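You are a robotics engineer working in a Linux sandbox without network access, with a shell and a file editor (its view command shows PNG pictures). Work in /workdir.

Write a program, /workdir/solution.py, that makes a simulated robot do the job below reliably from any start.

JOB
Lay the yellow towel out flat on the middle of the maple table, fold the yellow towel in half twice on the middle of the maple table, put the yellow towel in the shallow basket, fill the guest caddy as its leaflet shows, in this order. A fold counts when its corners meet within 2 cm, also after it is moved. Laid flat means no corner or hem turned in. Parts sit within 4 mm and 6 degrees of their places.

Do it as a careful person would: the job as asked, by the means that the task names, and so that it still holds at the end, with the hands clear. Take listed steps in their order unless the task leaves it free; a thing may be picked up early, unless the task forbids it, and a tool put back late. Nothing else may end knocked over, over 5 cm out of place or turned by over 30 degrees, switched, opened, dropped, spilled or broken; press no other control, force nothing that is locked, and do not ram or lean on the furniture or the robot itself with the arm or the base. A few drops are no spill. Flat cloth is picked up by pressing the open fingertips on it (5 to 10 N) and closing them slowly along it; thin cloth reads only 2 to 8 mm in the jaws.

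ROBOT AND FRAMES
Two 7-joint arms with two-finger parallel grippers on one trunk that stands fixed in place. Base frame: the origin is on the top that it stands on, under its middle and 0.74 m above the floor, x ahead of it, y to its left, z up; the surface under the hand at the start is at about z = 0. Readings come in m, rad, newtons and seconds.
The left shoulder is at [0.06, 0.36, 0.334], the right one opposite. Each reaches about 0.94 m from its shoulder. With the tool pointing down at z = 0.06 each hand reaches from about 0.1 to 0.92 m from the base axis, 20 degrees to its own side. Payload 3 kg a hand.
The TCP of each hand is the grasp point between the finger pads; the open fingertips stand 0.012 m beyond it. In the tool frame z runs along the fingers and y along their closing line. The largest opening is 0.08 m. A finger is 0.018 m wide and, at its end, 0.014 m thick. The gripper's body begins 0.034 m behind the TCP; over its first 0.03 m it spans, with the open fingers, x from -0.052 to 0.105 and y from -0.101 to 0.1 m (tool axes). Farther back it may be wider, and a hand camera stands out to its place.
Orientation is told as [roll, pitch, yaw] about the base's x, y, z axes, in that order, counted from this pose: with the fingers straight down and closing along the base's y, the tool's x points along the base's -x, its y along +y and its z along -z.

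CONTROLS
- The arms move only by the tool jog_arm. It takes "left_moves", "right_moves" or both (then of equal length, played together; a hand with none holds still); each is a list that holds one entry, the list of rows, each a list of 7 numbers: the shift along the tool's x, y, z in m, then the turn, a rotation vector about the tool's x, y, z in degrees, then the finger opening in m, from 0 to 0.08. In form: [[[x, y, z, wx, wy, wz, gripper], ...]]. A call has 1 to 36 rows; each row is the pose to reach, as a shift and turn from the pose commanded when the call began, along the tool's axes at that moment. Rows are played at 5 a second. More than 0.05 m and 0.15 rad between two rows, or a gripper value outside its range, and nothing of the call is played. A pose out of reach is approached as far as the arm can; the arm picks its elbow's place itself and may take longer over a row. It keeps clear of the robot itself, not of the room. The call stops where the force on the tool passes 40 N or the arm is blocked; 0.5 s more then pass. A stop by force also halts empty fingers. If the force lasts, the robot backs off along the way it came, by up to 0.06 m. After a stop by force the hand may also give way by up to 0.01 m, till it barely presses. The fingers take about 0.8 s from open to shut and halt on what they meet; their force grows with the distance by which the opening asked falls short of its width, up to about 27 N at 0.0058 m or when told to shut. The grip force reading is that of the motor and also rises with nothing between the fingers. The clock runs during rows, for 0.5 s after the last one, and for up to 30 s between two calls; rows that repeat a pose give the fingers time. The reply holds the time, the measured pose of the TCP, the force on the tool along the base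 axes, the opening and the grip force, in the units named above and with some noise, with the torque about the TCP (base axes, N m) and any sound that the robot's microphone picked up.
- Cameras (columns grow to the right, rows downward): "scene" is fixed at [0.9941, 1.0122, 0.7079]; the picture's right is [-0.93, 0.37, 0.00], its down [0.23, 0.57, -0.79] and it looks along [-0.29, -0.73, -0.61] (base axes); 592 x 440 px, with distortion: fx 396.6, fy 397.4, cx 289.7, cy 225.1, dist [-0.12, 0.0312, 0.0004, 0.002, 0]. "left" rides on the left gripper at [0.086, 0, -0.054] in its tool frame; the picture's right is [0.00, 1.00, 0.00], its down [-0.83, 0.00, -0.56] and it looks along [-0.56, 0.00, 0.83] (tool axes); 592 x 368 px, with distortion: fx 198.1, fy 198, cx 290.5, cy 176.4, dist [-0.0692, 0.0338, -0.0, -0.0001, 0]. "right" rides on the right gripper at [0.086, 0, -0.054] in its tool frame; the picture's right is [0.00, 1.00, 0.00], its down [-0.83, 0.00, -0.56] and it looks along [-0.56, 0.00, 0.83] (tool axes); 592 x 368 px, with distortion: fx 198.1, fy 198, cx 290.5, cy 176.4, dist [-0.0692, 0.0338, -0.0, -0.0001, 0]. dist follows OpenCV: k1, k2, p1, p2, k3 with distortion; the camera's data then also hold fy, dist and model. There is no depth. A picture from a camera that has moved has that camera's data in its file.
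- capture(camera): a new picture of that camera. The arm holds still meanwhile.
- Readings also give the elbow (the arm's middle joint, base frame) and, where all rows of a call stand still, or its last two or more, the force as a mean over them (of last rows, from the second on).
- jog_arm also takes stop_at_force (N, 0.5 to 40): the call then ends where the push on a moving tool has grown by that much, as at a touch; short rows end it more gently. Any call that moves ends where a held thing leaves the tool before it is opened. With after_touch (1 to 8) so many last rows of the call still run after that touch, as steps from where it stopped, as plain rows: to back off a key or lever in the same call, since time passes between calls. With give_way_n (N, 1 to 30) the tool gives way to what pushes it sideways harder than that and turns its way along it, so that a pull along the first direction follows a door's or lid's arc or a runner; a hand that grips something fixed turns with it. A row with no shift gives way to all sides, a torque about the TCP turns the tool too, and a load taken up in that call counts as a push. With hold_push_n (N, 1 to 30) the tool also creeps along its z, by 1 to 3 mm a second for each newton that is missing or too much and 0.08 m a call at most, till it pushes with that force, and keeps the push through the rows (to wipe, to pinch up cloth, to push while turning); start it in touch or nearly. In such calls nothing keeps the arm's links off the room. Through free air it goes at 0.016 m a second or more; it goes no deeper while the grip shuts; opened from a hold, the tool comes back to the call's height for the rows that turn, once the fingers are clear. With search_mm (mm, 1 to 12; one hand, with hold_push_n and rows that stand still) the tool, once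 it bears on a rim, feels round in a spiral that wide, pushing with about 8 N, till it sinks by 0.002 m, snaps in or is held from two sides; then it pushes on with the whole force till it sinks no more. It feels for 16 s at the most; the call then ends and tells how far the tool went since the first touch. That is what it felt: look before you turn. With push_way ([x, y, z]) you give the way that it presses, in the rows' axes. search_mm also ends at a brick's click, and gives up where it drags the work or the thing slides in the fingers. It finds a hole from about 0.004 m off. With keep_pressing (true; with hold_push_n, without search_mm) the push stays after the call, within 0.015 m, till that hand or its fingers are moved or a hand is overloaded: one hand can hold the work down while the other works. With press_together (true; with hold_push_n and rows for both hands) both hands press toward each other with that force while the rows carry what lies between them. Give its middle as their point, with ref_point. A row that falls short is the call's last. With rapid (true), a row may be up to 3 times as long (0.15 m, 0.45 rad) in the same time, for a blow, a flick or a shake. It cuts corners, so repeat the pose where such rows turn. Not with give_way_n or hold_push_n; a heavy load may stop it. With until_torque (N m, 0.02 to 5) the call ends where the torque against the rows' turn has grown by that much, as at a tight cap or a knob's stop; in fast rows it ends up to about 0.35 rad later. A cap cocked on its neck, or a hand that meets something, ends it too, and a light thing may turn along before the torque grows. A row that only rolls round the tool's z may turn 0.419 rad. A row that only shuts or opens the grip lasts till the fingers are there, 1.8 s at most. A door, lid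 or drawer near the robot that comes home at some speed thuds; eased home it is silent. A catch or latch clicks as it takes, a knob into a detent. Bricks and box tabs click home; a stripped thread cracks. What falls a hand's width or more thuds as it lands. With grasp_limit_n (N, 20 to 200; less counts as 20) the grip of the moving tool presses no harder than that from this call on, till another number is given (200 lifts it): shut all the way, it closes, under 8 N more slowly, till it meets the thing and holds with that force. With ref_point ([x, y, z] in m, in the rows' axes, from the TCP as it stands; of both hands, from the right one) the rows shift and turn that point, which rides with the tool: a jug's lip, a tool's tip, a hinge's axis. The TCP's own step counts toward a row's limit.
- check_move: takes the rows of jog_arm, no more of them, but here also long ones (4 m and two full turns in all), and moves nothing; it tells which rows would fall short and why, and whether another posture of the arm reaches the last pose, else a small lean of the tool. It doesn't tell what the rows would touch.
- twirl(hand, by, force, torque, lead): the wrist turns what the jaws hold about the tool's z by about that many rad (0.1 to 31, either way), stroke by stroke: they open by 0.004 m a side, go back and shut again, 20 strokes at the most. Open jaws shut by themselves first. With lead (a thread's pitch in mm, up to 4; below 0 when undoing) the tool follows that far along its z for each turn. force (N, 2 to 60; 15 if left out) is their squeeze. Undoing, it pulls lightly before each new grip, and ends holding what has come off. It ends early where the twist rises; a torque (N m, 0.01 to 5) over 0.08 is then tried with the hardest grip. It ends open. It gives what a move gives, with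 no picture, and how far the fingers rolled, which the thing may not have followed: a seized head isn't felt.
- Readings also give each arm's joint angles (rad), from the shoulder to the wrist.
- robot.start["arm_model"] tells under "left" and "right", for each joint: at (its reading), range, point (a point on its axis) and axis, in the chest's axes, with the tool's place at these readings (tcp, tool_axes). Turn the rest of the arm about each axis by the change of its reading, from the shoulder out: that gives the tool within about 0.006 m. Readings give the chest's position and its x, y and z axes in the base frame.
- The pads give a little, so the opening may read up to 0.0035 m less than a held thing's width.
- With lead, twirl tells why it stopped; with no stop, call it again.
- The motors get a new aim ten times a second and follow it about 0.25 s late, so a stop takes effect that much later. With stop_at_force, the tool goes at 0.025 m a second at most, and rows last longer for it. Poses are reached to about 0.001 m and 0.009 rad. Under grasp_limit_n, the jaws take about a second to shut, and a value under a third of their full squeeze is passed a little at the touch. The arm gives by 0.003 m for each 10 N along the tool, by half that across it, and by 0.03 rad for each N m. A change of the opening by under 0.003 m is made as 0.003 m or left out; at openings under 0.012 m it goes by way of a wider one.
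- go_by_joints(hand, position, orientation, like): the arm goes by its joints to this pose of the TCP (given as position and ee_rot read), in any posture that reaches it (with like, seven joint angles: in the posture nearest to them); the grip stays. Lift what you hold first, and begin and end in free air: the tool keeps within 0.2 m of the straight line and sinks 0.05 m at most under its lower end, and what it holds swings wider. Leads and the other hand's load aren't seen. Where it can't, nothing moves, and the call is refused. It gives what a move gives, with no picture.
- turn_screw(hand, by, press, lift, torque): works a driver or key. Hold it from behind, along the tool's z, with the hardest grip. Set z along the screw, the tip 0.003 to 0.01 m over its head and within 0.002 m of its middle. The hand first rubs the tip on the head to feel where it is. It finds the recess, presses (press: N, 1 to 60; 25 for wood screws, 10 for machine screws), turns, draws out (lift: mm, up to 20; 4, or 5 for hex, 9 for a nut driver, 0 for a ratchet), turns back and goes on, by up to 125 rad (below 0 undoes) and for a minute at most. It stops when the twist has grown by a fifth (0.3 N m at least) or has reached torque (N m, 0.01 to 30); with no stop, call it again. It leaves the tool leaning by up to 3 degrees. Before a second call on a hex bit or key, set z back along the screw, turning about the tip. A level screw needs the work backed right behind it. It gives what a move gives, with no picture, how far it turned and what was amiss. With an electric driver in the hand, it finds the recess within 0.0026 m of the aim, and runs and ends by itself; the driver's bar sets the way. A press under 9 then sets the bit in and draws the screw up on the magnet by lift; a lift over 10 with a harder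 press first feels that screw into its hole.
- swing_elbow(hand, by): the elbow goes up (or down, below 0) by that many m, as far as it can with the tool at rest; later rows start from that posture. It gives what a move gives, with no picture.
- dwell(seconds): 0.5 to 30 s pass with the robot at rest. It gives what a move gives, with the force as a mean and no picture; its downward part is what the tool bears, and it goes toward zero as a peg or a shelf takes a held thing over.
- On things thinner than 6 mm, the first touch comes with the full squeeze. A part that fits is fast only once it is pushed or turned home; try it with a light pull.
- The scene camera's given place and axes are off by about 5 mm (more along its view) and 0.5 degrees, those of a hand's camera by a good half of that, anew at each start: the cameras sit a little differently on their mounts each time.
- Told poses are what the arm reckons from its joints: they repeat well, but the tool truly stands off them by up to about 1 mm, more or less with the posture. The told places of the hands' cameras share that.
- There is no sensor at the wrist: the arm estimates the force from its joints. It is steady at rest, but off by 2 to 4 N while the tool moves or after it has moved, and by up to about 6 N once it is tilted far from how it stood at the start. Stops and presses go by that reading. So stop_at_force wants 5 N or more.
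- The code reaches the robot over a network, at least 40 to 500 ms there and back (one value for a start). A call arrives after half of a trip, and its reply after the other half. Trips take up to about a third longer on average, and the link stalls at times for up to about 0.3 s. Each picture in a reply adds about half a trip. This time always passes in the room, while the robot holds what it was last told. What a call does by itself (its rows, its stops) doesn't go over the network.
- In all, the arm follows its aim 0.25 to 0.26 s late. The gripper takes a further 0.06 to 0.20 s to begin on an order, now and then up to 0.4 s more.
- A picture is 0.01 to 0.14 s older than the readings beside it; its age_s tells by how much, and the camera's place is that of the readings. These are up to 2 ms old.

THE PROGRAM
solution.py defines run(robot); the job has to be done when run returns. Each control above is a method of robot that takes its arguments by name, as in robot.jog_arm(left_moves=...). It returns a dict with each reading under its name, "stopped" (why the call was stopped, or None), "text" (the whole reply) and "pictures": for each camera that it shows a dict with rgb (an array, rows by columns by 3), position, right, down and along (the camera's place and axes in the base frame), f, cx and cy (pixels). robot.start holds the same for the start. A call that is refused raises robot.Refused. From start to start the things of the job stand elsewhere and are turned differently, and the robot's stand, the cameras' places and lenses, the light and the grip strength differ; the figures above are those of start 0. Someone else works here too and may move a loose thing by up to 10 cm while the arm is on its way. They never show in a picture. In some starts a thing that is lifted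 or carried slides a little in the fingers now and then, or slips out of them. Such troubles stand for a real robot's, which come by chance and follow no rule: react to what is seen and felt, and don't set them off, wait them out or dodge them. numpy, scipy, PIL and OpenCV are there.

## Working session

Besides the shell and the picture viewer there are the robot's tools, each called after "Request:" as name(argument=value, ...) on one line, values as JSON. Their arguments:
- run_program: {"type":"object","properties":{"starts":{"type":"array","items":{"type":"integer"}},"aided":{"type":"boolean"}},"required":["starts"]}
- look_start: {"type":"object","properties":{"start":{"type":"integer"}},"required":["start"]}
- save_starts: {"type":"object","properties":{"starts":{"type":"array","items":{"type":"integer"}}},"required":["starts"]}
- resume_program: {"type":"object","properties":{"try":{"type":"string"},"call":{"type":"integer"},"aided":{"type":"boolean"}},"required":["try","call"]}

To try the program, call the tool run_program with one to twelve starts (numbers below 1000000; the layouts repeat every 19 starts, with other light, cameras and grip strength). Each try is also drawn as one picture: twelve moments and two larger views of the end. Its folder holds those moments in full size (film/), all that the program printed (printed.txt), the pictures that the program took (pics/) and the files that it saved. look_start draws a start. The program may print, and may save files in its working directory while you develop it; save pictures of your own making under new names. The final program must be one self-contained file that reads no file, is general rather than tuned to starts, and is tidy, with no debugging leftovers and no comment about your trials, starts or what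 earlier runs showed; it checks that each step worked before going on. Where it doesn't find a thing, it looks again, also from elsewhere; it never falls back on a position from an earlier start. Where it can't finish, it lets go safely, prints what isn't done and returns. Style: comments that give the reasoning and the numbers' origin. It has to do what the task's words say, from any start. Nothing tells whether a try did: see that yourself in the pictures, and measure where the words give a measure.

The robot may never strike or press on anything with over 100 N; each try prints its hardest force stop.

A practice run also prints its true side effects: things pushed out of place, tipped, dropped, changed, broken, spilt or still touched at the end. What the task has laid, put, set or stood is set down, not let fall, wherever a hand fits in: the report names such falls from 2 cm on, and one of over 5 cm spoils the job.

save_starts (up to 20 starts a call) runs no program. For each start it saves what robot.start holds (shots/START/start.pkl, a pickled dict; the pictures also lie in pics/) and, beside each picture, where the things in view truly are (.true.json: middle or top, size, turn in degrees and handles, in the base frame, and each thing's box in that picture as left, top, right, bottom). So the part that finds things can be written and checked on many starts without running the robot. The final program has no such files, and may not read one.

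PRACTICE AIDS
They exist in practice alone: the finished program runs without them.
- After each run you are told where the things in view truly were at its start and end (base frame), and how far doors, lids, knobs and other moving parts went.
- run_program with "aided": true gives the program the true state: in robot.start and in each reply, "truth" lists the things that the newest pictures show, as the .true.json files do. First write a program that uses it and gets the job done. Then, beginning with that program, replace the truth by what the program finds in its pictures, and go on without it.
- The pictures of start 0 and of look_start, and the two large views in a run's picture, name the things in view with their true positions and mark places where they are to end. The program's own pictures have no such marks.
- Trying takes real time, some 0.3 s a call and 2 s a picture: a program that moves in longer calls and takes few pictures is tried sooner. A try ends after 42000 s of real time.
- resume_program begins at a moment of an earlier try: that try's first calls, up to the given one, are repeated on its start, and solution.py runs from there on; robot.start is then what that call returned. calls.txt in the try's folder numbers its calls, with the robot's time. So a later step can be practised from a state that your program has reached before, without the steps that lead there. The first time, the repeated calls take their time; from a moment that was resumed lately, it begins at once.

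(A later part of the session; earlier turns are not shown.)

```bash
cd /workdir; wc -l src/*; cat src/5_towel.py
```

```text
  289 src/1_core.py
  406 src/2_vision.py
   57 src/3_common.py
  162 src/4_room.py
  454 src/5_towel.py
  210 src/6_caddy.py
   37 src/7_job.py
 1615 total

# ------------------------------------------------------------------------------ the towel

# A pinch: the jaws' opening, the TCP's height with the fingertips on the cloth, the push.
Pinch = namedtuple("Pinch", "opening z push")
CORNER = Pinch(0.046, 0.018, 8)
# By layers: the thicker the stack, the more has to be gathered to lift its lowest layer.
STACK = {1: Pinch(0.05, 0.018, 8), 2: Pinch(0.056, 0.023, 9), 4: Pinch(WIDE, 0.032, 10)}
# By layers: how the hanging stack is drawn in, as x from the table's edge, z and the hands'
# roll.  It is 3 cm thick at its foot, and all of that has to clear the edge at first.
DRAW_IN = {1: ((0.033, 0.151, 30), (-0.032, 0.042, 25), (-0.092, 0.034, 15), (-0.21, 0.028, 10)),
           2: ((0.033, 0.083, 30), (-0.032, 0.042, 25), (-0.092, 0.034, 15), (-0.175, 0.032, 10))}
PULL = {LEFT: -90, RIGHT: 90}  # the bearing of the cloth from each hand when both hold it


def pinch_spot(outline, tip, closing, deeper):
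    """The place nearest to a tip at which both fingertips stand wholly on the cloth, or
    evenly astride it where it is too narrow for that."""
    spots = Sheet(tip, (0.07, 0.07), 0.003).xy.reshape(-1, 2)
    spots = spots[np.linalg.norm(spots - tip, axis=1) < 0.048 + 1.4 * deeper]
    pad = way(closing) * (CORNER.opening / 2 + 0.007)
    lack = sum(np.maximum(need + deeper - depth_in(outline, spots + shift), 0) ** 2
               for shift, need in ((-pad, 0.01), (0, 0.016), (pad, 0.01)))
    return spots[np.argmin(np.linalg.norm(spots - tip, axis=1) + lack / 0.002)]


def back_to_back(middle, z, span, angle=90, lean=10, roll=0):
    """Poses of both hands, the left at this bearing from the right.  They lean apart so that
    their bodies have room; roll swings the fingers towards the table's front edge."""
    half = way(angle) * span / 2
    return {LEFT: Pose(at(middle + half, z), pointing(angle - 180, -lean, roll)),
            RIGHT: Pose(at(middle - half, z), pointing(angle, -lean, -roll))}


class Towel:
    """Spreads, folds and stows the towel."""

    def __init__(self, robot, room):
        self.robot, self.room = robot, room
        self.misses = 0  # pinches in a row that lifted nothing; each changes the next a little
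        self.done = 0  # how many of its steps are done
        self.box = None  # the rectangle that the towel should fill now
        self.crease = None  # the side of the basket to which the last crease points
        tray, caddy = (box.corners()[:, 1].max() for box in (room.tray, room.caddy))
        # Lying flat it keeps 2 cm from the front edge, and as far from tray and caddy as the
        # right arm's reach to its middle allows.
        self.middle = np.array([room.edge - 0.157, min(max(tray + 0.26, caddy + 0.245), 0.32)])
        self.y_wide = max(self.middle[1], caddy + 0.265)  # for its diagonal
        # The right hand's y in the folds: clear of tray and caddy, and within its reach.
        self.y_fold = max(min(max(tray + 0.12, caddy + 0.06), 0.155), caddy + 0.04)
        note('towel plan', self.middle, self.y_wide, self.y_fold)  #DBG

    # ---- hands

    def together(self, steps, **options):
        return self.robot.move({hand: [step[hand] for step in steps] for hand in steps[0]}, **options)

    def holds(self, hand):
        return self.robot.grip[hand] == 0 and self.robot.width(hand) > 0.002

    def aside(self):
        """The right hand's place while the left one works."""
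        return Pose(np.array([0.52, self.middle[1] - 0.45, 0.3]), pointing(30), CORNER.opening)

    def pinch(self, poses, kind):
        """Presses the open fingertips on the cloth and closes them along it."""
        robot = self.robot
        for hand, pose in poses.items():
            robot.travel({hand: Pose(pose.point + UP * 0.1, pose.axes, kind.opening)})
        self.together([{hand: Pose(pose.point + UP * 0.02) for hand, pose in poses.items()}], step=0.03)
        self.together([poses], step=0.005, stop_at_force=12)
        opening, wait = kind.opening, 4
        for _ in range(4):  # cloth that slips under the fingers stops the call; they close on
            grips = [opening] * wait + list(np.linspace(opening, 0, 2 + int(opening / 0.007))[1:])
            if not robot.play({h: [Pose(robot.point(h), robot.axes(h), grip) for grip in grips] for h in poses},
                              hold_push_n=kind.push):
                break
            opening, wait = max(map(robot.width, poses)), 0
        note(' pinched', 'm%d' % self.misses, *[np.r_[robot.point(h) * 1000, robot.width(h) * 1000, robot.yaw(h)] for h in poses])  #DBG
        if not all(map(self.holds, poses)):
            self.let_go(poses)
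            raise Trouble("a pinch came up empty")

    def unpinch(self, hands, kind, ahead=(0, 0)):
        """Opening under pressure undoes a pinch.  If a way ahead is given, the hands follow
        it so that their rear fingers stay where they are."""
        robot, rows = self.robot, {}
        for hand in hands:
            point, axes, shut = robot.point(hand), robot.axes(hand), robot.width(hand)
            grips = np.r_[np.linspace(shut + 0.003, kind.opening, 9), kind.opening]
            rows[hand] = [Pose(point, axes, 0.0)] * 4 + [Pose(point + at(ahead, 0) * (g - shut) / 2, axes, g) for g in grips]
        robot.play(rows, hold_push_n=kind.push)
        self.lift(hands, 0.09)

    def pick_up(self, poses, by):
        self.misses += 1
        self.pinch(poses, CORNER)
        self.lift(poses, by)
        self.misses = 0

    def lift(self, hands, by):
        self.together([{hand: Pose(self.robot.point(hand) + UP * by) for hand in hands}], step=0.03)

    def let_go(self, hands, stroke=0.0):
        """A stroke towards the robot lays over the pleats that the fingers leave standing."""
        self.together([{hand: Pose(None, None, CORNER.opening) for hand in hands}], rest=1)
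        if stroke:
            self.together([{hand: Pose(self.robot.point(hand) - [stroke, 0, 0]) for hand in hands}], step=0.015)
        self.lift(hands, 0.09)

    def set_down(self):
        """After a mishap: what the hands still hold is brought down over the free space.  If
        it slips on the way, the hands are looked over anew; if they are stuck, they open."""
        try:
            persist(self.empty_hands, lambda: None)
        except Trouble:
            self.together([{hand: Pose(None, None, CORNER.opening) for hand in HANDS}], rest=1)

    def empty_hands(self):
        robot = self.robot
        for hand in HANDS:
            if robot.point(hand)[2] < 0.05 or robot.grip[hand] == 0 and not self.holds(hand):
                self.let_go([hand])
        full = [hand for hand in HANDS if self.holds(hand)]
        if len(full) == 1:
            idle = other(full[0])
            robot.go(idle, Pose(at(robot.point(idle), max(robot.point(idle)[2], 0.2))))
            robot.travel({idle: parked(idle)})
        if full:
            free = self.middle if len(full) == 2 else [self.middle[0], self.y_fold + 0.09]
            shift = free - np.mean([robot.point(hand)[:2] for hand in full], axis=0)
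            path = [{h: at(robot.point(h)[:2] + shift + [x, 0], z) for h in full} for x, z in ((0.03, 0.3), (-0.03, 0.06))]
            self.together([{h: Pose(p, robot.arm[h].leaned(p, robot.axes(h))) for h, p in step.items()} for step in path],
                          step=0.03)
            self.let_go(full)

    def look(self, xy=None, z=0.005, yaw=0):
        """A picture of the work space, or of a place, and the towel's outline in it."""
        def finder(picture):
            outline = find_outline(picture, z)
            return None if outline is None else (picture, outline)
        robot, xy = self.robot, self.middle if xy is None else xy
        eye = np.array([xy[0], max(xy[1], -0.02)]) - 0.03 * way(yaw)  # the left arm's reach
        robot.travel({RIGHT: self.aside(), LEFT: overhead(eye, 0.38, yaw, 15, None)})
        seen = finder(robot.look(LEFT)) or search(robot, LEFT, finder, "towel", xy - [0.1, 0], 0.5)
        report(robot, 'look', seen[1])  #DBG
        return seen

    def measure(self, xy, z, yaw=0):
        """The towel's rectangle and its flaw.  In views from opposite sides the errors of
        the camera's mounting and of the assumed height cancel."""
        boxes, flaws = zip(*(fit_cloth(self.look(xy, z, yaw - turn)[1]) for turn in (0, 180)))
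        return Box(*(np.mean(values, axis=0) for values in zip(*boxes))), np.mean(flaws)

    # ---- spreading

    def corner_grip(self, hand, outline, tip, inward, skew, both):
        """A pose for pinching a tip, with the closing line about skew off the inward way,
        and the hand's yaw once it pulls against the other.  The fingers may lean about their
        closing line only, or one of them would miss the cloth."""
        robot, options = self.robot, []
        for closing in bearing(inward) + skew + np.array([0, 30, -30, 60, -60, 90]):
            xy = pinch_spot(outline, tip, closing, 0.004 * (self.misses % 4))
            centre, later = robot.mid_yaw(hand, xy), robot.mid_yaw(hand, self.middle - 0.18 * way(PULL[hand]))
            for side, tilt in product((-90, 90), (0, -10, 10, -20, 20)):
                yaw = nearest(closing + side, centre)
                held = nearest(yaw + PULL[hand] - bearing(inward), later)
                pose = Pose(at(xy, CORNER.z), pointing(yaw, tilt))
                body = pose.point + hand_underside(CORNER.opening) @ pose.axes.T
                if (max(abs(yaw - centre), abs(held - later)) < 148 and (abs(held - yaw) < 150 or not both)
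                        and robot.arm[hand].stretch(*pose[:2]) < 0.695 and self.room.clearance(body) > 0.004):
                    options.append((abs(tilt) + 0.08 * abs(held + 0.1 * PULL[hand]), pose, held))
            if options:
                return min(options, key=lambda option: option[0])[1:]
        return None

    def pinch_tip(self, hand, outline, tips):
        """Takes the first of these tips that it can and returns the hand's yaw for pulling.
        Closing across the tip, both fingers meet cloth of the same thickness; a corner that
        lies quite flat may only give in to the next try, along a hem."""
        grips = (self.corner_grip(hand, outline, tip.xy, sum(tip.sides), 90 + 45 * self.misses, hand == RIGHT)
                 for tip in tips)
        pose, yaw = next(filter(None, grips), (None, None))
        if pose is None:
            raise Trouble("no tip of the towel is within reach")
        self.pick_up({hand: pose}, 0.13)
        return yaw

    def dangle(self, point, yaw):
        """The left hand's pose with the towel hanging from it, as near this yaw as it can."""
        centre = self.robot.mid_yaw(LEFT, np.array(point))
        return self.robot.reach(LEFT, point, np.clip(yaw, centre - 145, centre + 145))

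    def hang(self, yaw):
        """Lets the towel hang from the left hand and returns how long it hangs, seen from
        the side by the right hand."""
        robot, top = self.robot, at(self.middle - [0.03, 0.2], 0.57)
        robot.travel({LEFT: self.dangle(top, yaw), RIGHT: overhead(top[:2] - [0, 0.33], 0.3, 90, -35, None)})
        robot.call("dwell", seconds=0.5)
        picture = robot.look(RIGHT)
        mask = towel_mask(picture)
        if mask is None or not self.holds(LEFT):
            raise Trouble("the towel does not hang from the hand")
        rays = picture.rays(np.argwhere(mask)[:, ::-1])
        heights = picture.eye[2] + rays[:, 2] * (top[1] - picture.eye[1]) / np.maximum(rays[:, 1], 0.1)
        return float(np.clip(top[2] - np.percentile(heights, 0.1), 0.28, 0.52))

    def trail(self, length, yaw):
        """Draws the hanging towel to the left, so that its lowest tip trails on the table."""
        robot, (x, y) = self.robot, self.middle
        path = (x - 0.03, y - 0.2, length + 0.035), (x - 0.02, y + 0.08, length - 0.1), (x - 0.02, y + 0.2, max(length - 0.22, 0.08))
        robot.move({LEFT: [self.dangle(point, yaw) for point in path], RIGHT: [Pose(None), self.aside(), Pose(None)]},
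                   step=0.04)

    def trailing_tips(self, outline):
        end = outline[np.argmin(outline[:, 1])]
        tips = sorted(find_tips(outline), key=lambda tip: tip.xy[1] + 0.006 * tip.flaw)
        return [tip for tip in tips if tip.xy[1] < end[1] + 0.03] + [Tip(end, [way(45), way(135)], 9)]

    def catch_trailing_tip(self):
        robot = self.robot
        robot.travel({RIGHT: robot.reach(RIGHT, at(self.middle - [0.01, 0.13], 0.23), 30)})
        outline = find_outline(robot.look(RIGHT))
        if outline is None:
            raise Trouble("the trailing towel is not to be seen")
        report(robot, 'trailed', outline)  #DBG
        return self.pinch_tip(RIGHT, outline, self.trailing_tips(outline)[:1])

    def abreast(self, yaws, y, span, path):
        """Poses of two hands that hold the towel by an edge along y, for each (x, z)."""
        return [{hand: self.robot.reach(hand, (x, y - way(PULL[hand])[1] * span / 2, z), yaws[hand])
                 for hand in HANDS} for x, z in path]

    def stretch(self, yaws, y, slack, most):
        """Holds the towel up and draws the hands apart until it is taut; returns the span."""
        self.together(self.abreast(yaws, y, slack, [(0.5, 0.32)]))
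        self.together(self.abreast(yaws, y, most, [(0.5, 0.32)]), step=0.01, stop_at_force=5)
        span = np.linalg.norm(self.robot.point(LEFT) - self.robot.point(RIGHT))
        note(' taut', slack, span, most, *map(self.robot.width, HANDS))  #DBG
        if not all(map(self.holds, HANDS)):
            raise Trouble("the towel slid out of the fingers")
        return span

    def lay_diagonal(self, outline):
        """Whatever point the towel hangs by, a corner is lowest; hanging by a corner, the
        opposite one is.  Stretched between these two and laid down, it shows the other two
        corners as two flaps."""
        robot, x = self.robot, self.room.edge
        tips = sorted(find_tips(outline), key=lambda tip: tip.flaw)
        tips = tips[self.misses // 3:] + tips + self.trailing_tips(outline)
        for _ in range(5):
            yaw = self.pinch_tip(LEFT, outline, tips)
            length = self.hang(yaw)
            note(' hangs', length)  #DBG
            self.trail(length, yaw)
            if length > 0.425:  # the diagonal is 0.497, less what the pinch takes
                break
            robot.go(LEFT, robot.reach(LEFT, at(self.middle + [-0.02, 0.18], 0.07), yaw))
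            self.let_go([LEFT])
            _, outline = self.look()
            tips = self.trailing_tips(outline)
        else:
            raise Trouble("no corner of the towel was caught")
        yaws = {LEFT: yaw, RIGHT: persist(self.catch_trailing_tip, lambda: None, 4)}
        span = self.stretch(yaws, self.y_wide, length - 0.11, length) - 0.025
        self.together(self.abreast(yaws, self.y_wide, span, [(x - 0.3, 0.26), (x - 0.2, 0.18), (x - 0.09, 0.08), (x - 0.05, 0.03)]),
                      step=0.035)
        self.let_go(HANDS)

    def long_hem(self, picture, outline):
        """Grips for the two ends of a long hem that nothing lies on, or None.  The fingers
        close along the hem, for a pleat across the pull holds best."""
        hems = []
        for tip, side in product(find_tips(outline), (0, 1)):
            if tip.flaw < 1.3:
                points, clear = trace_hem(picture, tip, side)
                length = np.linalg.norm(points[-1] - points[0])
                if length > 0.3 and clear > 0.85:
                    ends = min(t.flaw + 40 * np.linalg.norm(t.xy - points[-1]) for t in find_tips(outline))
                    hems.append((tip.flaw + min(ends, 3) + 20 * abs(length - 0.405) - 10 * clear + 2 * points[:, 0].mean(), points))
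        for cost, points in sorted(hems, key=lambda hem: hem[0]):
            right, left = points[[0, -1]] if points[0, 1] < points[-1, 1] else points[[-1, 0]]
            grips = {LEFT: self.corner_grip(LEFT, outline, left, right - left, 0, True),
                     RIGHT: self.corner_grip(RIGHT, outline, right, left - right, 0, True)}
            note(' hem', cost, right, left, bool(grips[LEFT]), bool(grips[RIGHT]))  #DBG
            if all(grips.values()):
                return grips
        return None

    def lay_by_hem(self, grips, nearly_flat):
        """Lifts the towel by a long hem, so that it falls open, and lays it down.  The hem
        that was not held comes out straight, so a first lay leaves that one on the near side
        for the last lay, which draws the towel in over the table's edge."""
        x, y = self.room.edge, self.middle[1]
        self.pick_up({hand: grip[0] for hand, grip in grips.items()}, 0.1)
        span = np.linalg.norm(self.robot.point(LEFT) - self.robot.point(RIGHT))
        yaws = {hand: grip[1] for hand, grip in grips.items()}
        span = self.stretch(yaws, y, min(span - 0.04, 0.3), 0.39) - 0.012
        if nearly_flat:
            self.together(self.abreast(yaws, y, span, [(x + 0.015, 0.31)]), rest=2)
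            near = self.middle[0] - TOWEL_HALF[1] + 0.015
            path = [(x + 0.005, 0.22), (near + 0.04, 0.045), (near, 0.022)]
        else:
            path = [(x - 0.32, 0.3), (x - 0.29, 0.26), (x - 0.06, 0.04), (x - 0.03, 0.025)]
        self.together(self.abreast(yaws, y, span, path), step=0.03)
        self.let_go(HANDS)

    def lies_flat(self, outline):
        box, flaw = fit_cloth(outline)
        return (share_open(outline) > 0.93 and flaw < 0.018 and (box.half > TOWEL_HALF - [0.011, 0.006]).all()
                and abs(box.angle - 90) < 10 and np.linalg.norm(box.middle - self.middle) < 0.035)

    def spread(self):
        """Looks and acts until the towel lies flat in its place."""
        before = 0.0  # how open it lay before the last lay by a hem
        for _ in range(24):
            try:
                picture, outline = self.look()
                if self.lies_flat(outline):
                    return
                share = share_open(outline)
                grips = self.misses < 4 and (share > 0.8 or share > before + 0.08) and self.long_hem(picture, outline)
                if grips:
                    self.lay_by_hem(grips, share > 0.72)
                else:
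                    self.lay_diagonal(outline)
                before = share if grips else 0.0
            except MISHAPS as trouble:
                tell(trouble)
                self.set_down()
        raise Trouble("the towel would not lie flat")

    # ---- folding

    def inspect(self, layers):
        """Measures the towel and checks it against the rectangle that it should fill.  Halves
        that miss each other by 2 cm make that 1 cm too wide or crooked."""
        box, flaw = self.measure(self.box.middle, layers * LAYER - 0.003)
        note('check', layers, (box.half - self.box.half) * 2000, flaw * 1000, box.middle, box.angle)  #DBG
        flaws, sizes = {1: (0.018, 0.009), 2: (0.016, 0.005), 4: (0.013, 0.0045)}[layers]
        if flaw > flaws or not (np.abs(box.half - self.box.half) < sizes).all():
            raise Trouble("the towel's corners do not meet" if layers > 1 else "the towel is not flat")
        return box

    def fold(self, layers):
        """Lifts the towel by its middle line, so that the halves hang evenly side by side.
        Turned, and drawn in over the table's edge, they stay straight and together; the new
        crease ends as the near side."""
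        robot, edge, kind = self.robot, self.room.edge, STACK[layers]
        box = self.inspect(layers)
        length, span = box.half[0], 2 * box.half[1] - 0.04
        lean = 10 if layers == 1 else 21  # one behind the other, the wrists need 0.3 between them
        side = 1 if self.middle[1] > 0 else -1  # the nearer arm takes the far end of the line
        angle = nearest(box.angle + 90, 90 - 90 * side, 180)
        line, high, y = box.middle, length + 0.028, self.y_fold + span / 2
        self.pinch(back_to_back(line, kind.z, span, angle, lean), kind)
        # Two layers doubled read about 9 mm in the jaws, one alone 4 to 7 mm.
        if layers == 2 and min(map(robot.width, HANDS)) < 0.007:
            self.unpinch(HANDS, kind)
            raise Trouble("a layer of the towel was left behind")
        self.together([back_to_back(line, high, span, angle, lean)], step=0.03)
        note('  lifted', *map(robot.width, HANDS))  #DBG
        path = DRAW_IN[layers]
        self.together([back_to_back(line + t * ([0.6, y] - line), high, span, angle + t * (90 - angle), lean)
                       for t in np.arange(1, 7) / 6] + [back_to_back([edge + path[0][0], y], high, span, roll=30)], rest=3)
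        self.together([back_to_back([edge + x, y], z, span, roll=roll) for x, z, roll in path], step=0.025)
        note('  laid', *map(robot.width, HANDS))  #DBG
        self.let_go(HANDS, 0.045 if layers == 1 else 0)
        half = np.array([box.half[1], length / 2])
        self.box = Box(np.array([edge + path[-1][0] - 0.02 + half[1], y]), 90, half)
        self.ends, self.order = 90 - angle, None  #DBG

    # ---- stowing

    def stow(self):
        """Both hands pinch all four layers next to the last crease, where they are tied to
        each other, and draw the towel in over the basket's far rim.  Held at both ends it
        stays straight, and the rim makes its loose edges trail."""
        robot, kind, lean = self.robot, STACK[4], 20
        box, basket = self.inspect(4), self.room.basket
        span, aim = 2 * box.half[0] - 0.05, nearest(basket.angle, 90, 180)
        line = box.middle + (box.half[1] - kind.opening / 2 - 0.007) * way(box.angle + 90)
        stack(self, 'start', box.angle + 90)  #DBG
        self.pinch(back_to_back(line, kind.z, span, box.angle, lean), kind)
        stack(self, 'pinch', box.angle + 90)  #DBG
        low = max(robot.point(hand)[2] for hand in HANDS) + BASKET_FLOOR + 0.002

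        def over(*path):
            return [back_to_back(basket.middle + u * way(aim - 90), z, span, aim, lean) for u, z in path]
        self.together([back_to_back(line, 0.15, span, box.angle, lean)], step=0.025)
        stack(self, 'hang ', box.angle + 90)  #DBG
        self.together(over((0.15, 0.15), (0.11, 0.12)), step=0.03)
        self.together(over((0.055, 0.085), (0.02, 0.058), (0, 0.043), (-0.02, low)), step=0.014)
        stack(self, 'down ', aim + 90)  #DBG
        if not all(map(self.holds, HANDS)):
            raise Trouble("the towel slid out of the fingers")
        self.unpinch(HANDS, kind, way(aim + 90))
        stack(self, 'open ', aim + 90); self.ends0 = self.ends - basket.angle  #DBG
        self.box, self.crease = box, aim + 90 - basket.angle

    def smooth(self):
        """Pats down the pleat that the pinch has left, until the towel is as wide as before."""
        robot = self.robot
        for pats in range(3):
            box, _ = self.measure(self.room.basket.middle, BASKET_FLOOR + 4 * LAYER - 0.003, 25)
            note('smooth', (box.half - self.box.half) * 2000, _ * 1000, (box.middle - self.room.basket.middle) * 1000)  #DBG
            if box.half[1] > self.box.half[1] - 0.003 or pats == 2:
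                return box
            aim = nearest(box.angle + 90, self.room.basket.angle + self.crease, 180)
            spot = box.middle + (box.half[1] - 0.045) * way(aim)
            robot.travel({LEFT: Pose(at(spot, 0.1), pointing(nearest(aim, robot.mid_yaw(LEFT, spot), 180)), WIDE)})
            robot.go(LEFT, Pose(at(spot, 0.06)))
            robot.go(LEFT, Pose(at(spot, 0.036)), step=0.005, stop_at_force=8)
            self.lift([LEFT], 0.08)
            stack(self, 'pat  ', aim)  #DBG

    def check_stowed(self):
        self.ends = self.ends0 + self.room.basket.angle  #DBG
        box = self.smooth()
        if np.abs(box.half - self.box.half).max() > 0.006:
            raise Trouble("the towel's corners no longer meet")
        if self.room.find_basket_again().gap(box.corners()).max() > -0.008:
            raise Trouble("the towel does not lie within the basket")

    def take_out(self):
        """Brings the towel back to the table if any of it lies in the basket."""
        basket = self.room.find_basket_again()
        _, outline = self.look(basket.middle, 0.02)
        spots = basket.place(Sheet(np.zeros(2), (0.08, 0.07), 0.01).xy.reshape(-1, 2))
        depths = depth_in(outline, spots)
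        if depths.max() > -0.01:
            spot = spots[depths.argmax()]
            yaw = nearest(basket.angle + 90, self.robot.mid_yaw(LEFT, spot), 180)
            self.pinch({LEFT: Pose(at(spot, 0.04), pointing(yaw))}, STACK[4])
            self.lift([LEFT], 0.25)
            self.set_down()

    def run(self):
        """One go at the towel's three steps.  After a mishap that leaves the towel as it was,
        only that step is repeated."""
        if self.done >= 2:
            self.take_out()
            self.room.clear()
        self.done = 0
        self.spread()
        self.box, self.done = Box(self.middle, 90, TOWEL_HALF - [0.004, 0]), 1
        for layers in (1, 2):
            persist(lambda layers=layers: self.fold(layers), self.set_down)
        self.box, self.done = persist(lambda: self.inspect(4), self.set_down, 2), 2
        self.room.offer_basket(self.box)
        persist(self.stow, self.set_down)
        self.room.return_basket()
        persist(self.check_stowed, self.set_down, 2)
        self.done = 3
```

```bash
cd /workdir; cat src/1_core.py src/4_room.py src/7_job.py
```

```text
"""Lay the towel flat, fold it twice, put it in the basket, fill the guest caddy.

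Lengths are in m and angles in degrees, in the base frame: x points to the table's front
edge, y to the robot's left.  Sizes of things are known; every place comes from pictures.
"""
from collections import namedtuple
from contextlib import suppress
from itertools import product

import cv2
import numpy as np
from scipy import ndimage, optimize
from scipy.spatial.transform import Rotation

HANDS = LEFT, RIGHT = "left", "right"
UP = np.array([0.0, 0.0, 1.0])
TOOL_DOWN = np.diag([-1.0, 1.0, -1.0])  # the tool's axes at roll = pitch = yaw = 0
LENS = np.array([0.086, 0.0, -0.054])  # the hand camera in the tool frame
WIDE = 0.08  # the largest opening


class Trouble(Exception):
    """A step did not work; the caller looks again and retries."""


class Refusal(Trouble):
    """The robot turned a call down, and nothing has moved."""


# A picture that makes no sense may also end in an empty choice or a fit that fails.
MISHAPS = Trouble, ValueError, IndexError, cv2.error


# ------------------------------------------------------------------------------ geometry

def unit(v):
    return np.asarray(v, float) / max(np.linalg.norm(v), 1e-9)


def way(angle):
    """The level unit vector with this bearing."""
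    return np.array([np.cos(np.radians(angle)), np.sin(np.radians(angle))])


def bearing(v):
    return np.degrees(np.arctan2(v[1], v[0]))


def nearest(angle, to, period=360):
    """The equivalent of an angle that lies closest to another."""
    return (angle - to + period / 2) % period - period / 2 + to


def spin(angle):
    """Rotation in the plane; points given as rows go into a thing's frame by p @ spin."""
    return np.column_stack([way(angle), way(angle + 90)])


def about(axis, angle):
    return Rotation.from_euler(axis, angle, degrees=True).as_matrix()


def pointing(yaw, tilt=0.0, roll=0.0):
    """Tool axes: fingers down, swung by tilt towards the camera's side and by roll along
    the closing line, then turned about the vertical.  At yaw 0 the camera is on the
    robot's side."""
    return about("z", yaw) @ about("x", roll) @ about("y", tilt) @ TOOL_DOWN


def at(xy, z):
    """Points of the plane, raised to a height."""
    xy = np.asarray(xy, float)[..., :2]
    return np.concatenate([xy, np.full(xy.shape[:-1] + (1,), float(z))], axis=-1)


def circle(count):
    return way(np.arange(count) * 360 / count).T


def beyond_box(points, half):
    """Signed distance of points from a box of these half sizes round the origin."""
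    over = np.abs(points) - half
    return np.linalg.norm(np.maximum(over, 0), axis=-1) + np.minimum(over.max(axis=-1), 0)


class Box(namedtuple("Box", "middle angle half")):
    """A rectangle on the table; angle is the bearing of its first axis."""

    def place(self, local):
        return self.middle + np.asarray(local) @ spin(self.angle).T

    def corners(self):
        return self.place(np.array([[1, 1], [-1, 1], [-1, -1], [1, -1]]) * self.half)

    def outline(self):
        corners = self.corners()
        return np.linspace(corners, np.roll(corners, 1, axis=0), 16).reshape(-1, 2)

    def gap(self, points):
        return beyond_box((points - self.middle) @ spin(self.angle), self.half)


# ------------------------------------------------------------------------------ the robot

Pose = namedtuple("Pose", "point axes grip", defaults=(None, None))  # None keeps the last


class Arm:
    """One arm's kinematics, from the model that the robot tells."""

    def __init__(self, model, chest):
        self.rest = np.array(model["at"])
        self.low, self.high = np.array(model["range"]).T
        self.points = np.array(model["point"]) + chest
        self.axes = np.array([unit(a) for a in model["axis"]])
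        self.tcp = np.array(model["tcp"]) + chest
        self.tool = np.array(model["tool_axes"]).T
        self.shoulder = self.points[0]

    def forward(self, joints):
        turn, shift, points, axes = np.eye(3), np.zeros(3), [], []
        steps = Rotation.from_rotvec(self.axes * (joints - self.rest)[:, None]).as_matrix()
        for step, point, axis in zip(steps, self.points, self.axes):
            points.append(turn @ point + shift)
            axes.append(turn @ axis)
            shift = shift + turn @ (point - step @ point)
            turn = turn @ step
        return turn @ self.tcp + shift, turn @ self.tool, np.array(points), np.array(axes)

    def posture(self, point, axes):
        """Joints for a pose with the elbow on top (third joint at 0), or None."""
        aim = bearing(point - self.shoulder)
        twist = (bearing(axes[:, 1]) - 90 - aim) * np.sign(self.axes[6, 2])
        twist = np.radians(nearest(twist, np.degrees(self.low[6] + self.high[6]) / 2))
        joints = np.array([np.radians(aim) * np.sign(self.axes[0, 2]), 0.3, 0, 1.9, 0, 1, twist])
        free = [0, 1, 3, 4, 5, 6]
        for _ in range(40):
            joints = np.clip(joints, self.low + 0.05, self.high - 0.05)
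            tcp, tool, points, spindles = self.forward(joints)
            miss = np.r_[point - tcp, 0.3 * Rotation.from_matrix(axes @ tool.T).as_rotvec()]
            if np.linalg.norm(miss) < 5e-4:
                return joints
            rates = np.r_[np.cross(spindles, tcp - points).T, 0.3 * spindles.T][:, free]
            step = np.linalg.solve(rates.T @ rates + 1e-4 * np.eye(6), rates.T @ miss)
            joints[free] += np.clip(step, -0.4, 0.4)
        return None

    def stretch(self, point, axes):
        """Distance from shoulder to wrist; the straight arm has 0.719, the folded one 0.23.
        The wrist lies 0.207 behind the TCP and 0.088 off the tool's axis."""
        back = point - 0.207 * axes[:, 2] - self.shoulder
        along = back @ axes[:, 2]
        return np.hypot(along, np.linalg.norm(back - along * axes[:, 2]) - 0.088)

    def leaned(self, point, axes):
        """The axes, with the fingers swung away from the shoulder if the reach needs it."""
        hinge = unit(np.cross(point - self.shoulder, UP))
        for angle in np.radians(np.arange(0, 46, 2)):
            swung = Rotation.from_rotvec(hinge * angle).as_matrix() @ axes
            if self.stretch(point, swung) < 0.69:
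                break
        return swung


class Robot:
    """The controls, spoken to in poses of the base frame."""

    def __init__(self, link):
        self.link, self.now = link, link.start
        chest = np.array(self.now["chest position"])
        self.arm = {h: Arm(self.now["arm_model"][h], chest) for h in HANDS}
        self.grip = {h: self.width(h) if self.width(h) > 0.015 else 0.0 for h in HANDS}
        self.mount = {h: np.zeros(6) for h in HANDS}  # each camera's error on its mount

    def point(self, hand):
        return np.array(self.now[hand + "_position"])

    def axes(self, hand):
        return Rotation.from_euler("xyz", self.now[hand + "_ee_rot"]).as_matrix() @ TOOL_DOWN

    def yaw(self, hand):
        return nearest(bearing(self.axes(hand)[:, 1]) - 90, self.mid_yaw(hand, self.point(hand)))

    def width(self, hand):
        return self.now[hand + "_grip_width"]

    def reach(self, hand, point, yaw, grip=None, roll=0.0):
        """A pose that points down as steeply as the reach allows."""
        point = np.array(point, float)
        return Pose(point, self.arm[hand].leaned(point, pointing(yaw, 0, roll)), grip)

    def look(self, hand):
        reply = self.link.capture(camera=hand)
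        return Picture(reply["pictures"][hand], self.mount[hand])

    def call(self, control, **arguments):
        try:
            self.now = getattr(self.link, control)(**arguments)
        except self.link.Refused as refusal:
            raise Refusal(f"{control} was refused: {refusal}") from None
        return self.now["stopped"]

    def play(self, paths, **options):
        """Plays poses row by row and returns why the call stopped, if it did.  A call
        without options is meant to arrive, so there a stop is trouble."""
        for first in range(0, len(next(iter(paths.values()))), 36):
            part = {h: path[first:first + 36] for h, path in paths.items()}
            rows = {}
            for hand, poses in part.items():
                origin, back = self.point(hand), self.axes(hand).T
                rows[hand + "_moves"] = [[np.r_[
                    back @ (p.point - origin),
                    Rotation.from_matrix(back @ p.axes).as_rotvec(degrees=True),
                    np.clip(p.grip, 0, WIDE)].tolist() for p in poses]]
                self.grip[hand] = poses[-1].grip
            stopped = self.call("jog_arm", **rows, **options)
            short = max(np.linalg.norm(self.point(h) - p[-1].point) for h, p in part.items())
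            if not options and (stopped or short > 0.015):
                note('SHORT',stopped,*[np.r_[self.point(h),p[-1].point] for h,p in part.items()],*[np.array(self.now[h+'_joint angles']) for h in part])  #DBG
                raise Trouble(stopped or f"a hand fell {short * 1000:.0f} mm short")
            if stopped:
                return stopped
        return None

    def move(self, ways, step=0.045, rest=0, **options):
        """Takes the hands through their waypoints together, by at most step and 0.14 rad
        a row (0.4 rad when only rolling), and then stands still for rest rows."""
        paths = {h: [Pose(self.point(h), self.axes(h), self.grip[h])] for h in ways}
        for goals in zip(*ways.values()):
            legs, count = {}, 1
            for hand, goal in zip(ways, goals):
                old = paths[hand][-1]
                new = Pose(*(o if g is None else np.asarray(g, float) for o, g in zip(old, goal)))
                turn = Rotation.from_matrix(old.axes.T @ new.axes).as_rotvec()
                shift = np.linalg.norm(new.point - old.point)
                rolls = shift < 1e-6 and np.linalg.norm(turn[:2]) < 1e-6
                count = max(count, shift / step, np.linalg.norm(turn) / (0.4 if rolls else 0.14))
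                legs[hand] = old, new, turn
            for t in np.linspace(0, 1, int(np.ceil(count)) + 1)[1:]:
                for hand, (old, new, turn) in legs.items():
                    paths[hand].append(Pose(old.point + t * (new.point - old.point),
                                            old.axes @ Rotation.from_rotvec(t * turn).as_matrix(),
                                            old.grip + t * (new.grip - old.grip)))
        return self.play({h: p[1:] + p[-1:] * rest for h, p in paths.items()}, **options)

    def go(self, hand, *poses, **options):
        return self.move({hand: poses}, **options)

    def by_joints(self, hand, pose):
        """Goes to a pose in the posture with the elbow on top."""
        joints = self.arm[hand].posture(pose.point, pose.axes)
        if joints is None:
            raise Trouble(f"the {hand} hand cannot reach {np.round(pose.point, 2)}")
        angles = Rotation.from_matrix(pose.axes @ TOOL_DOWN).as_euler("xyz")
        stopped = self.call("go_by_joints", hand=hand, position=pose.point.tolist(),
                            orientation=angles.tolist(), like=joints.tolist())
        if stopped:
            raise Trouble(stopped)

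    def travel(self, goals):
        """A move through free air.  Rows turn the short way round, so a long turn of the
        wrist starts with a plain roll.  They also let the elbow wander, so an arm whose
        elbow has sunk goes by its joints."""
        for hand, goal in goals.items():
            now, then = self.now[hand + "_joint angles"], self.arm[hand].posture(goal.point, goal.axes)
            if then is None:  # the rows may still get there, with the elbow to one side
                continue
            roll = np.degrees(then[6] - now[6]) * (1 if hand == RIGHT else -1)
            if abs(now[2]) > 0.7 and self.point(hand)[2] > 0.2 and goal.point[2] > 0.2:
                with suppress(Refusal):  # where it finds no way, the rows may
                    self.by_joints(hand, goal)
                    continue
            if abs(roll) > 75:
                self.go(hand, *(Pose(None, self.axes(hand) @ about("z", roll * k)) for k in (0.4, 0.8)))
        self.move({hand: [goal] for hand, goal in goals.items()})

    def mid_yaw(self, hand, xy):
        """The middle of the wrist's range of 328 degrees: 45 inwards of the arm's bearing."""
        return bearing(xy[:2] - self.arm[hand].shoulder[:2]) + (45 if hand == RIGHT else -45)

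    def yaws(self, hand, xy):
        return 10 * (round(self.mid_yaw(hand, xy) / 10) + np.arange(-14, 15))


def overhead(xy, height, yaw=0.0, tilt=15.0, grip=WIDE):
    """The pose that puts a hand's camera at this place."""
    axes = pointing(yaw, tilt)
    return Pose(at(xy, height) - axes @ LENS, axes, grip)


# ------------------------------------------------------------------------------ making room

# A wall that the fingers straddle to slide a thing: its middle and the hand's yaw in the
# thing's frame, the TCP's height, the wall's thickness and the jaws' opening.
Handle = namedtuple("Handle", "xy yaw z thickness opening")
BASKET_HANDLES = [Handle(np.array([x, y]), 0, 0.038, 0.013, 0.04)
                  for x in (0, -0.05, 0.05) for y in (-0.1115, 0.1115)]
CADDY_HANDLE = Handle(np.array([-0.0045, -0.027]), 90, 0.02, 0.029, 0.046)  # between dish and cup


def between(start, goal, bulge=(0, 0, 0)):
    """A smooth way from one pose of a thing to another; halfway it is off by bulge."""
    t = np.linspace(0, 1, 17)[:, None]
    ends = [np.r_[box.middle, box.angle] for box in (start, goal)]
    states = ends[0] + t * (ends[1] - ends[0]) + 4 * t * (1 - t) * np.array(bulge)
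    return [Box(state[:2], state[2], start.half) for state in states]


def stands_at(box, goal):
    return np.linalg.norm(box.middle - goal.middle) < 0.02 and abs(nearest(box.angle - goal.angle, 0)) < 7


class Room:
    """Where things stand.  The gap between basket and caddy is narrower than the towel is
    long, so the basket is slid back for a while, and the caddy aside if need be."""

    def __init__(self, robot):
        self.robot = robot
        self.homes = {}  # where things stood before the robot first moved them
        robot.travel({RIGHT: parked(RIGHT)})
        heap = search(robot, LEFT, find_outline, "towel", (0.48, 0.2), 0.45)
        self.y_mid = (heap[:, 1].min() + heap[:, 1].max()) / 2 - 0.01  # it was dropped in the middle
        self.basket = self.see_basket((0.51, self.y_mid + 0.26))
        self.edge = find_front_edge(robot.look(LEFT)) + 0.004  # the bevel makes it read short
        robot.travel({LEFT: overhead((0.43, self.y_mid + 0.42), 0.42, 0, 24)})
        base = robot.arm[LEFT].shoulder[:2] + 0.09 * circle(24)
        self.fixed = np.vstack([find_tub(robot.look(LEFT)), base])
        self.tray = search(robot, RIGHT, find_tray, "tray", (0.48, self.y_mid - 0.32), 0.42)
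        self.caddy = self.see_caddy()
        note('room', self.y_mid, self.edge, self.basket[:2], self.tray[:2], self.caddy[:2], self.fixed[:-24].min(0), self.fixed[:-24].max(0))  #DBG

    def see_basket(self, xy):
        return search(self.robot, LEFT, find_basket, "basket", (max(xy[0] - 0.03, 0.36), xy[1]), 0.45, 22 if xy[0] < 0.4 else 15)

    def see_caddy(self):
        return search(self.robot, RIGHT, lambda picture: find_caddy(picture, RECESSED), "caddy",
                      (0.5, self.y_mid - 0.32), 0.42)

    def parking_places(self):
        """The basket's poses across the table, turned either way, as far back as there is room."""
        boxes = [Box(np.array([x, self.y_mid + dy]), 90.0, self.basket.half)
                 for x in np.arange(0.221, 0.4, 0.005) for dy in np.arange(0.34, 0.19, -0.02)]
        box = next((box for box in boxes if box.gap(self.fixed).min() > 0.012), None)
        if box is None:
            raise Trouble("there is no place for the basket to wait")
        return [box._replace(angle=nearest(90, self.basket.angle + turn, 180)) for turn in (-45, 45)]

    def plan(self, goals, cloth):
        """The way and the handle that keep basket and fingers clearest of fixed things and,
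        counting less, of the cloth.  Close to its base the arm would fold up."""
        shoulder, options = self.robot.arm[LEFT].shoulder[:2], []
        bulges = product(np.arange(-0.09, 0.1, 0.03), np.arange(-0.06, 0.07, 0.03), range(-40, 41, 20))
        for goal, bulge in product(goals, bulges):
            path = between(self.basket, goal, bulge)
            hard, soft = (np.minimum([box.gap(points).min() for box in path], 0.015) for points in (self.fixed, cloth))
            merit = 3 * hard.min() + hard.mean() + soft.mean() - np.abs(bulge) @ [0.01, 0.01, 2e-5]
            options.append((merit, path))
        choices = []
        for (merit, path), handle in product(sorted(options, key=lambda o: -o[0])[:120], BASKET_HANDLES):
            spots = np.array([box.place(handle.xy) for box in path])
            outer = [box.place(handle.xy * [1, 1.25]) for box in (path[0], path[-1])]
            finger = min(np.linalg.norm(np.vstack([self.fixed, cloth]) - spot, axis=1).min() for spot in outer)
            folded = max(0.34 - np.linalg.norm(spots - shoulder, axis=1).min(), 0)
            choices.append((merit + min(finger, 0.03) - folded - 0.05 * abs(handle.xy[0]), path, handle))
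        return max(choices, key=lambda c: c[0])[1:]

    def slide(self, name, path, handle):
        """The left hand slides a thing along the table, so that it cannot fall.  Returns the
        pose of the path to which it got."""
        robot, half = self.robot, path[len(path) // 2]
        yaw = nearest(half.angle + handle.yaw, robot.mid_yaw(LEFT, half.place(handle.xy)), 180) - half.angle
        poses = [Pose(at(box.place(handle.xy), handle.z), pointing(box.angle + yaw)) for box in path]
        robot.travel({RIGHT: parked(RIGHT)})
        robot.travel({LEFT: Pose(at(poses[0].point, 0.16), poses[0].axes, handle.opening)})
        try:
            robot.go(LEFT, Pose(poses[0].point + UP * 0.03), step=0.03)
            if robot.go(LEFT, poses[0], step=0.005, stop_at_force=10):
                raise Trouble(f"a finger landed on the {name}")
            robot.go(LEFT, Pose(None, None, 0.0), rest=3)
            note('slide grip', robot.width(LEFT), robot.force(LEFT))  #DBG
            if abs(robot.width(LEFT) - handle.thickness) > 0.007:
                raise Trouble(f"the fingers missed the wall of the {name}")
            self.homes.setdefault(name, path[0])
            robot.go(LEFT, *poses[1:], step=0.025)
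        except Trouble as trouble:
            tell(trouble)
        robot.go(LEFT, Pose(None, None, handle.opening), rest=2)
        robot.go(LEFT, Pose(at(robot.point(LEFT), 0.16)))
        return min(path, key=lambda box: np.linalg.norm(box.place(handle.xy) - robot.point(LEFT)[:2]))

    def find_basket_again(self):
        """Both ends of the basket look alike, so its angle is carried on from look to look."""
        seen = self.see_basket(self.basket.middle)
        self.basket = seen._replace(angle=nearest(seen.angle, self.basket.angle, 180))
        return self.basket

    def shift_basket(self, goals, cloth):
        """Looks and slides until the basket stands at one of these poses."""
        for _ in range(5):
            self.find_basket_again()
            note('basket now', self.basket[:2], goals[0][:2], self.robot.now['time'])  #DBG
            if any(stands_at(self.basket, goal) for goal in goals):
                return
            self.basket = self.slide("basket", *self.plan(goals, cloth))
        raise Trouble("the basket cannot be slid to its place")

    def shift_caddy(self, choose_goal):
        """Likewise for the caddy, whose goal may depend on where it is found."""
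        for _ in range(5):
            self.robot.travel({LEFT: parked(LEFT)})
            self.caddy = self.see_caddy()
            goal = choose_goal(self.caddy)
            note('caddy now', self.caddy[:2], goal[:2])  #DBG
            if stands_at(self.caddy, goal):
                return
            goal = goal._replace(angle=nearest(goal.angle, self.caddy.angle))
            self.slide("caddy", between(self.caddy, goal)[::4], CADDY_HANDLE)
        raise Trouble("the caddy cannot be slid to its place")

    def clear(self):
        """Makes room for the towel.  The right hand works no farther left than y = 0.16,
        so the caddy has to end well short of that."""
        def out_of_the_way(caddy):
            reach = caddy.corners()[:, 1].max()
            return caddy._replace(middle=caddy.middle - [0, reach - 0.05]) if reach > 0.085 else caddy
        heap = search(self.robot, LEFT, find_outline, "towel", (0.52, self.y_mid), 0.4)
        self.shift_basket(self.parking_places(), heap[::5])
        if not stands_at(self.caddy, out_of_the_way(self.caddy)):
            self.shift_caddy(out_of_the_way)

    def offer_basket(self, towel):
        """Slides the basket to where both hands reach it: just behind the folded towel, and
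        past the leaflet, which stands on the right half of the table."""
        middle = np.array([towel.corners()[:, 0].min() - BASKET_HALF[1] - 0.02, self.y_mid + BASKET_HALF[0]])
        self.shift_basket([Box(middle, nearest(90, self.basket.angle, 180), self.basket.half)], towel.outline())

    def return_basket(self):
        if "basket" in self.homes:
            self.shift_basket([self.homes["basket"]], self.fixed)

    def return_caddy(self):
        if "caddy" in self.homes:
            self.shift_caddy(lambda _: self.homes["caddy"])

    def clearance(self, points):
        """How far these points stay from the table, the basket, the caddy, the tray and the
        bottles in its back row."""
        back = self.tray.middle - 0.039 * way(nearest(self.tray.angle + 90, 0, 180))
        things = ((self.basket, BASKET_RIM), (self.caddy, CADDY_TOP), (self.tray, 0.026),
                  (Box(back, self.tray.angle, np.array([0.095, 0.017])), 0.084))
        return min(np.maximum(box.gap(points[:, :2]), points[:, 2] - top).min() for box, top in things)

# ------------------------------------------------------------------------------ the job

STEPS = "lay the towel out flat", "fold it twice", "put it in the basket", "fill the guest caddy"


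def give_up(robot, room, towel):
    """Leaves the room as tidy as it can; one part that fails does not hold up the next."""
    steps = [towel.set_down] if towel and towel.done < 3 else []
    if room:
        steps += [lambda: retreat(robot), room.return_caddy, room.return_basket]
    for step in steps:
        try:
            step()
        except MISHAPS as trouble:
            tell(trouble)


def run(link):
    robot = Robot(link)
    room = towel = None
    try:
        room = persist(lambda: Room(robot), lambda: retreat(robot))
        persist(room.clear, lambda: retreat(robot))
        towel = Towel(robot, room)
        persist(towel.run, towel.set_down, 4)
        persist(room.return_caddy, lambda: retreat(robot))
        Filling(robot, room.y_mid).run()
        print("Done: the towel lies folded in the basket and the caddy is filled.")
    except MISHAPS as trouble:
        print(f"Giving up, as {trouble}.  Not done: {'; '.join(STEPS[towel.done if towel else 0:])}.")
        give_up(robot, room, towel)
    report(robot, 'END')  #DBG
    try:
        retreat(robot)
    except Trouble as trouble:
        tell(trouble)
```

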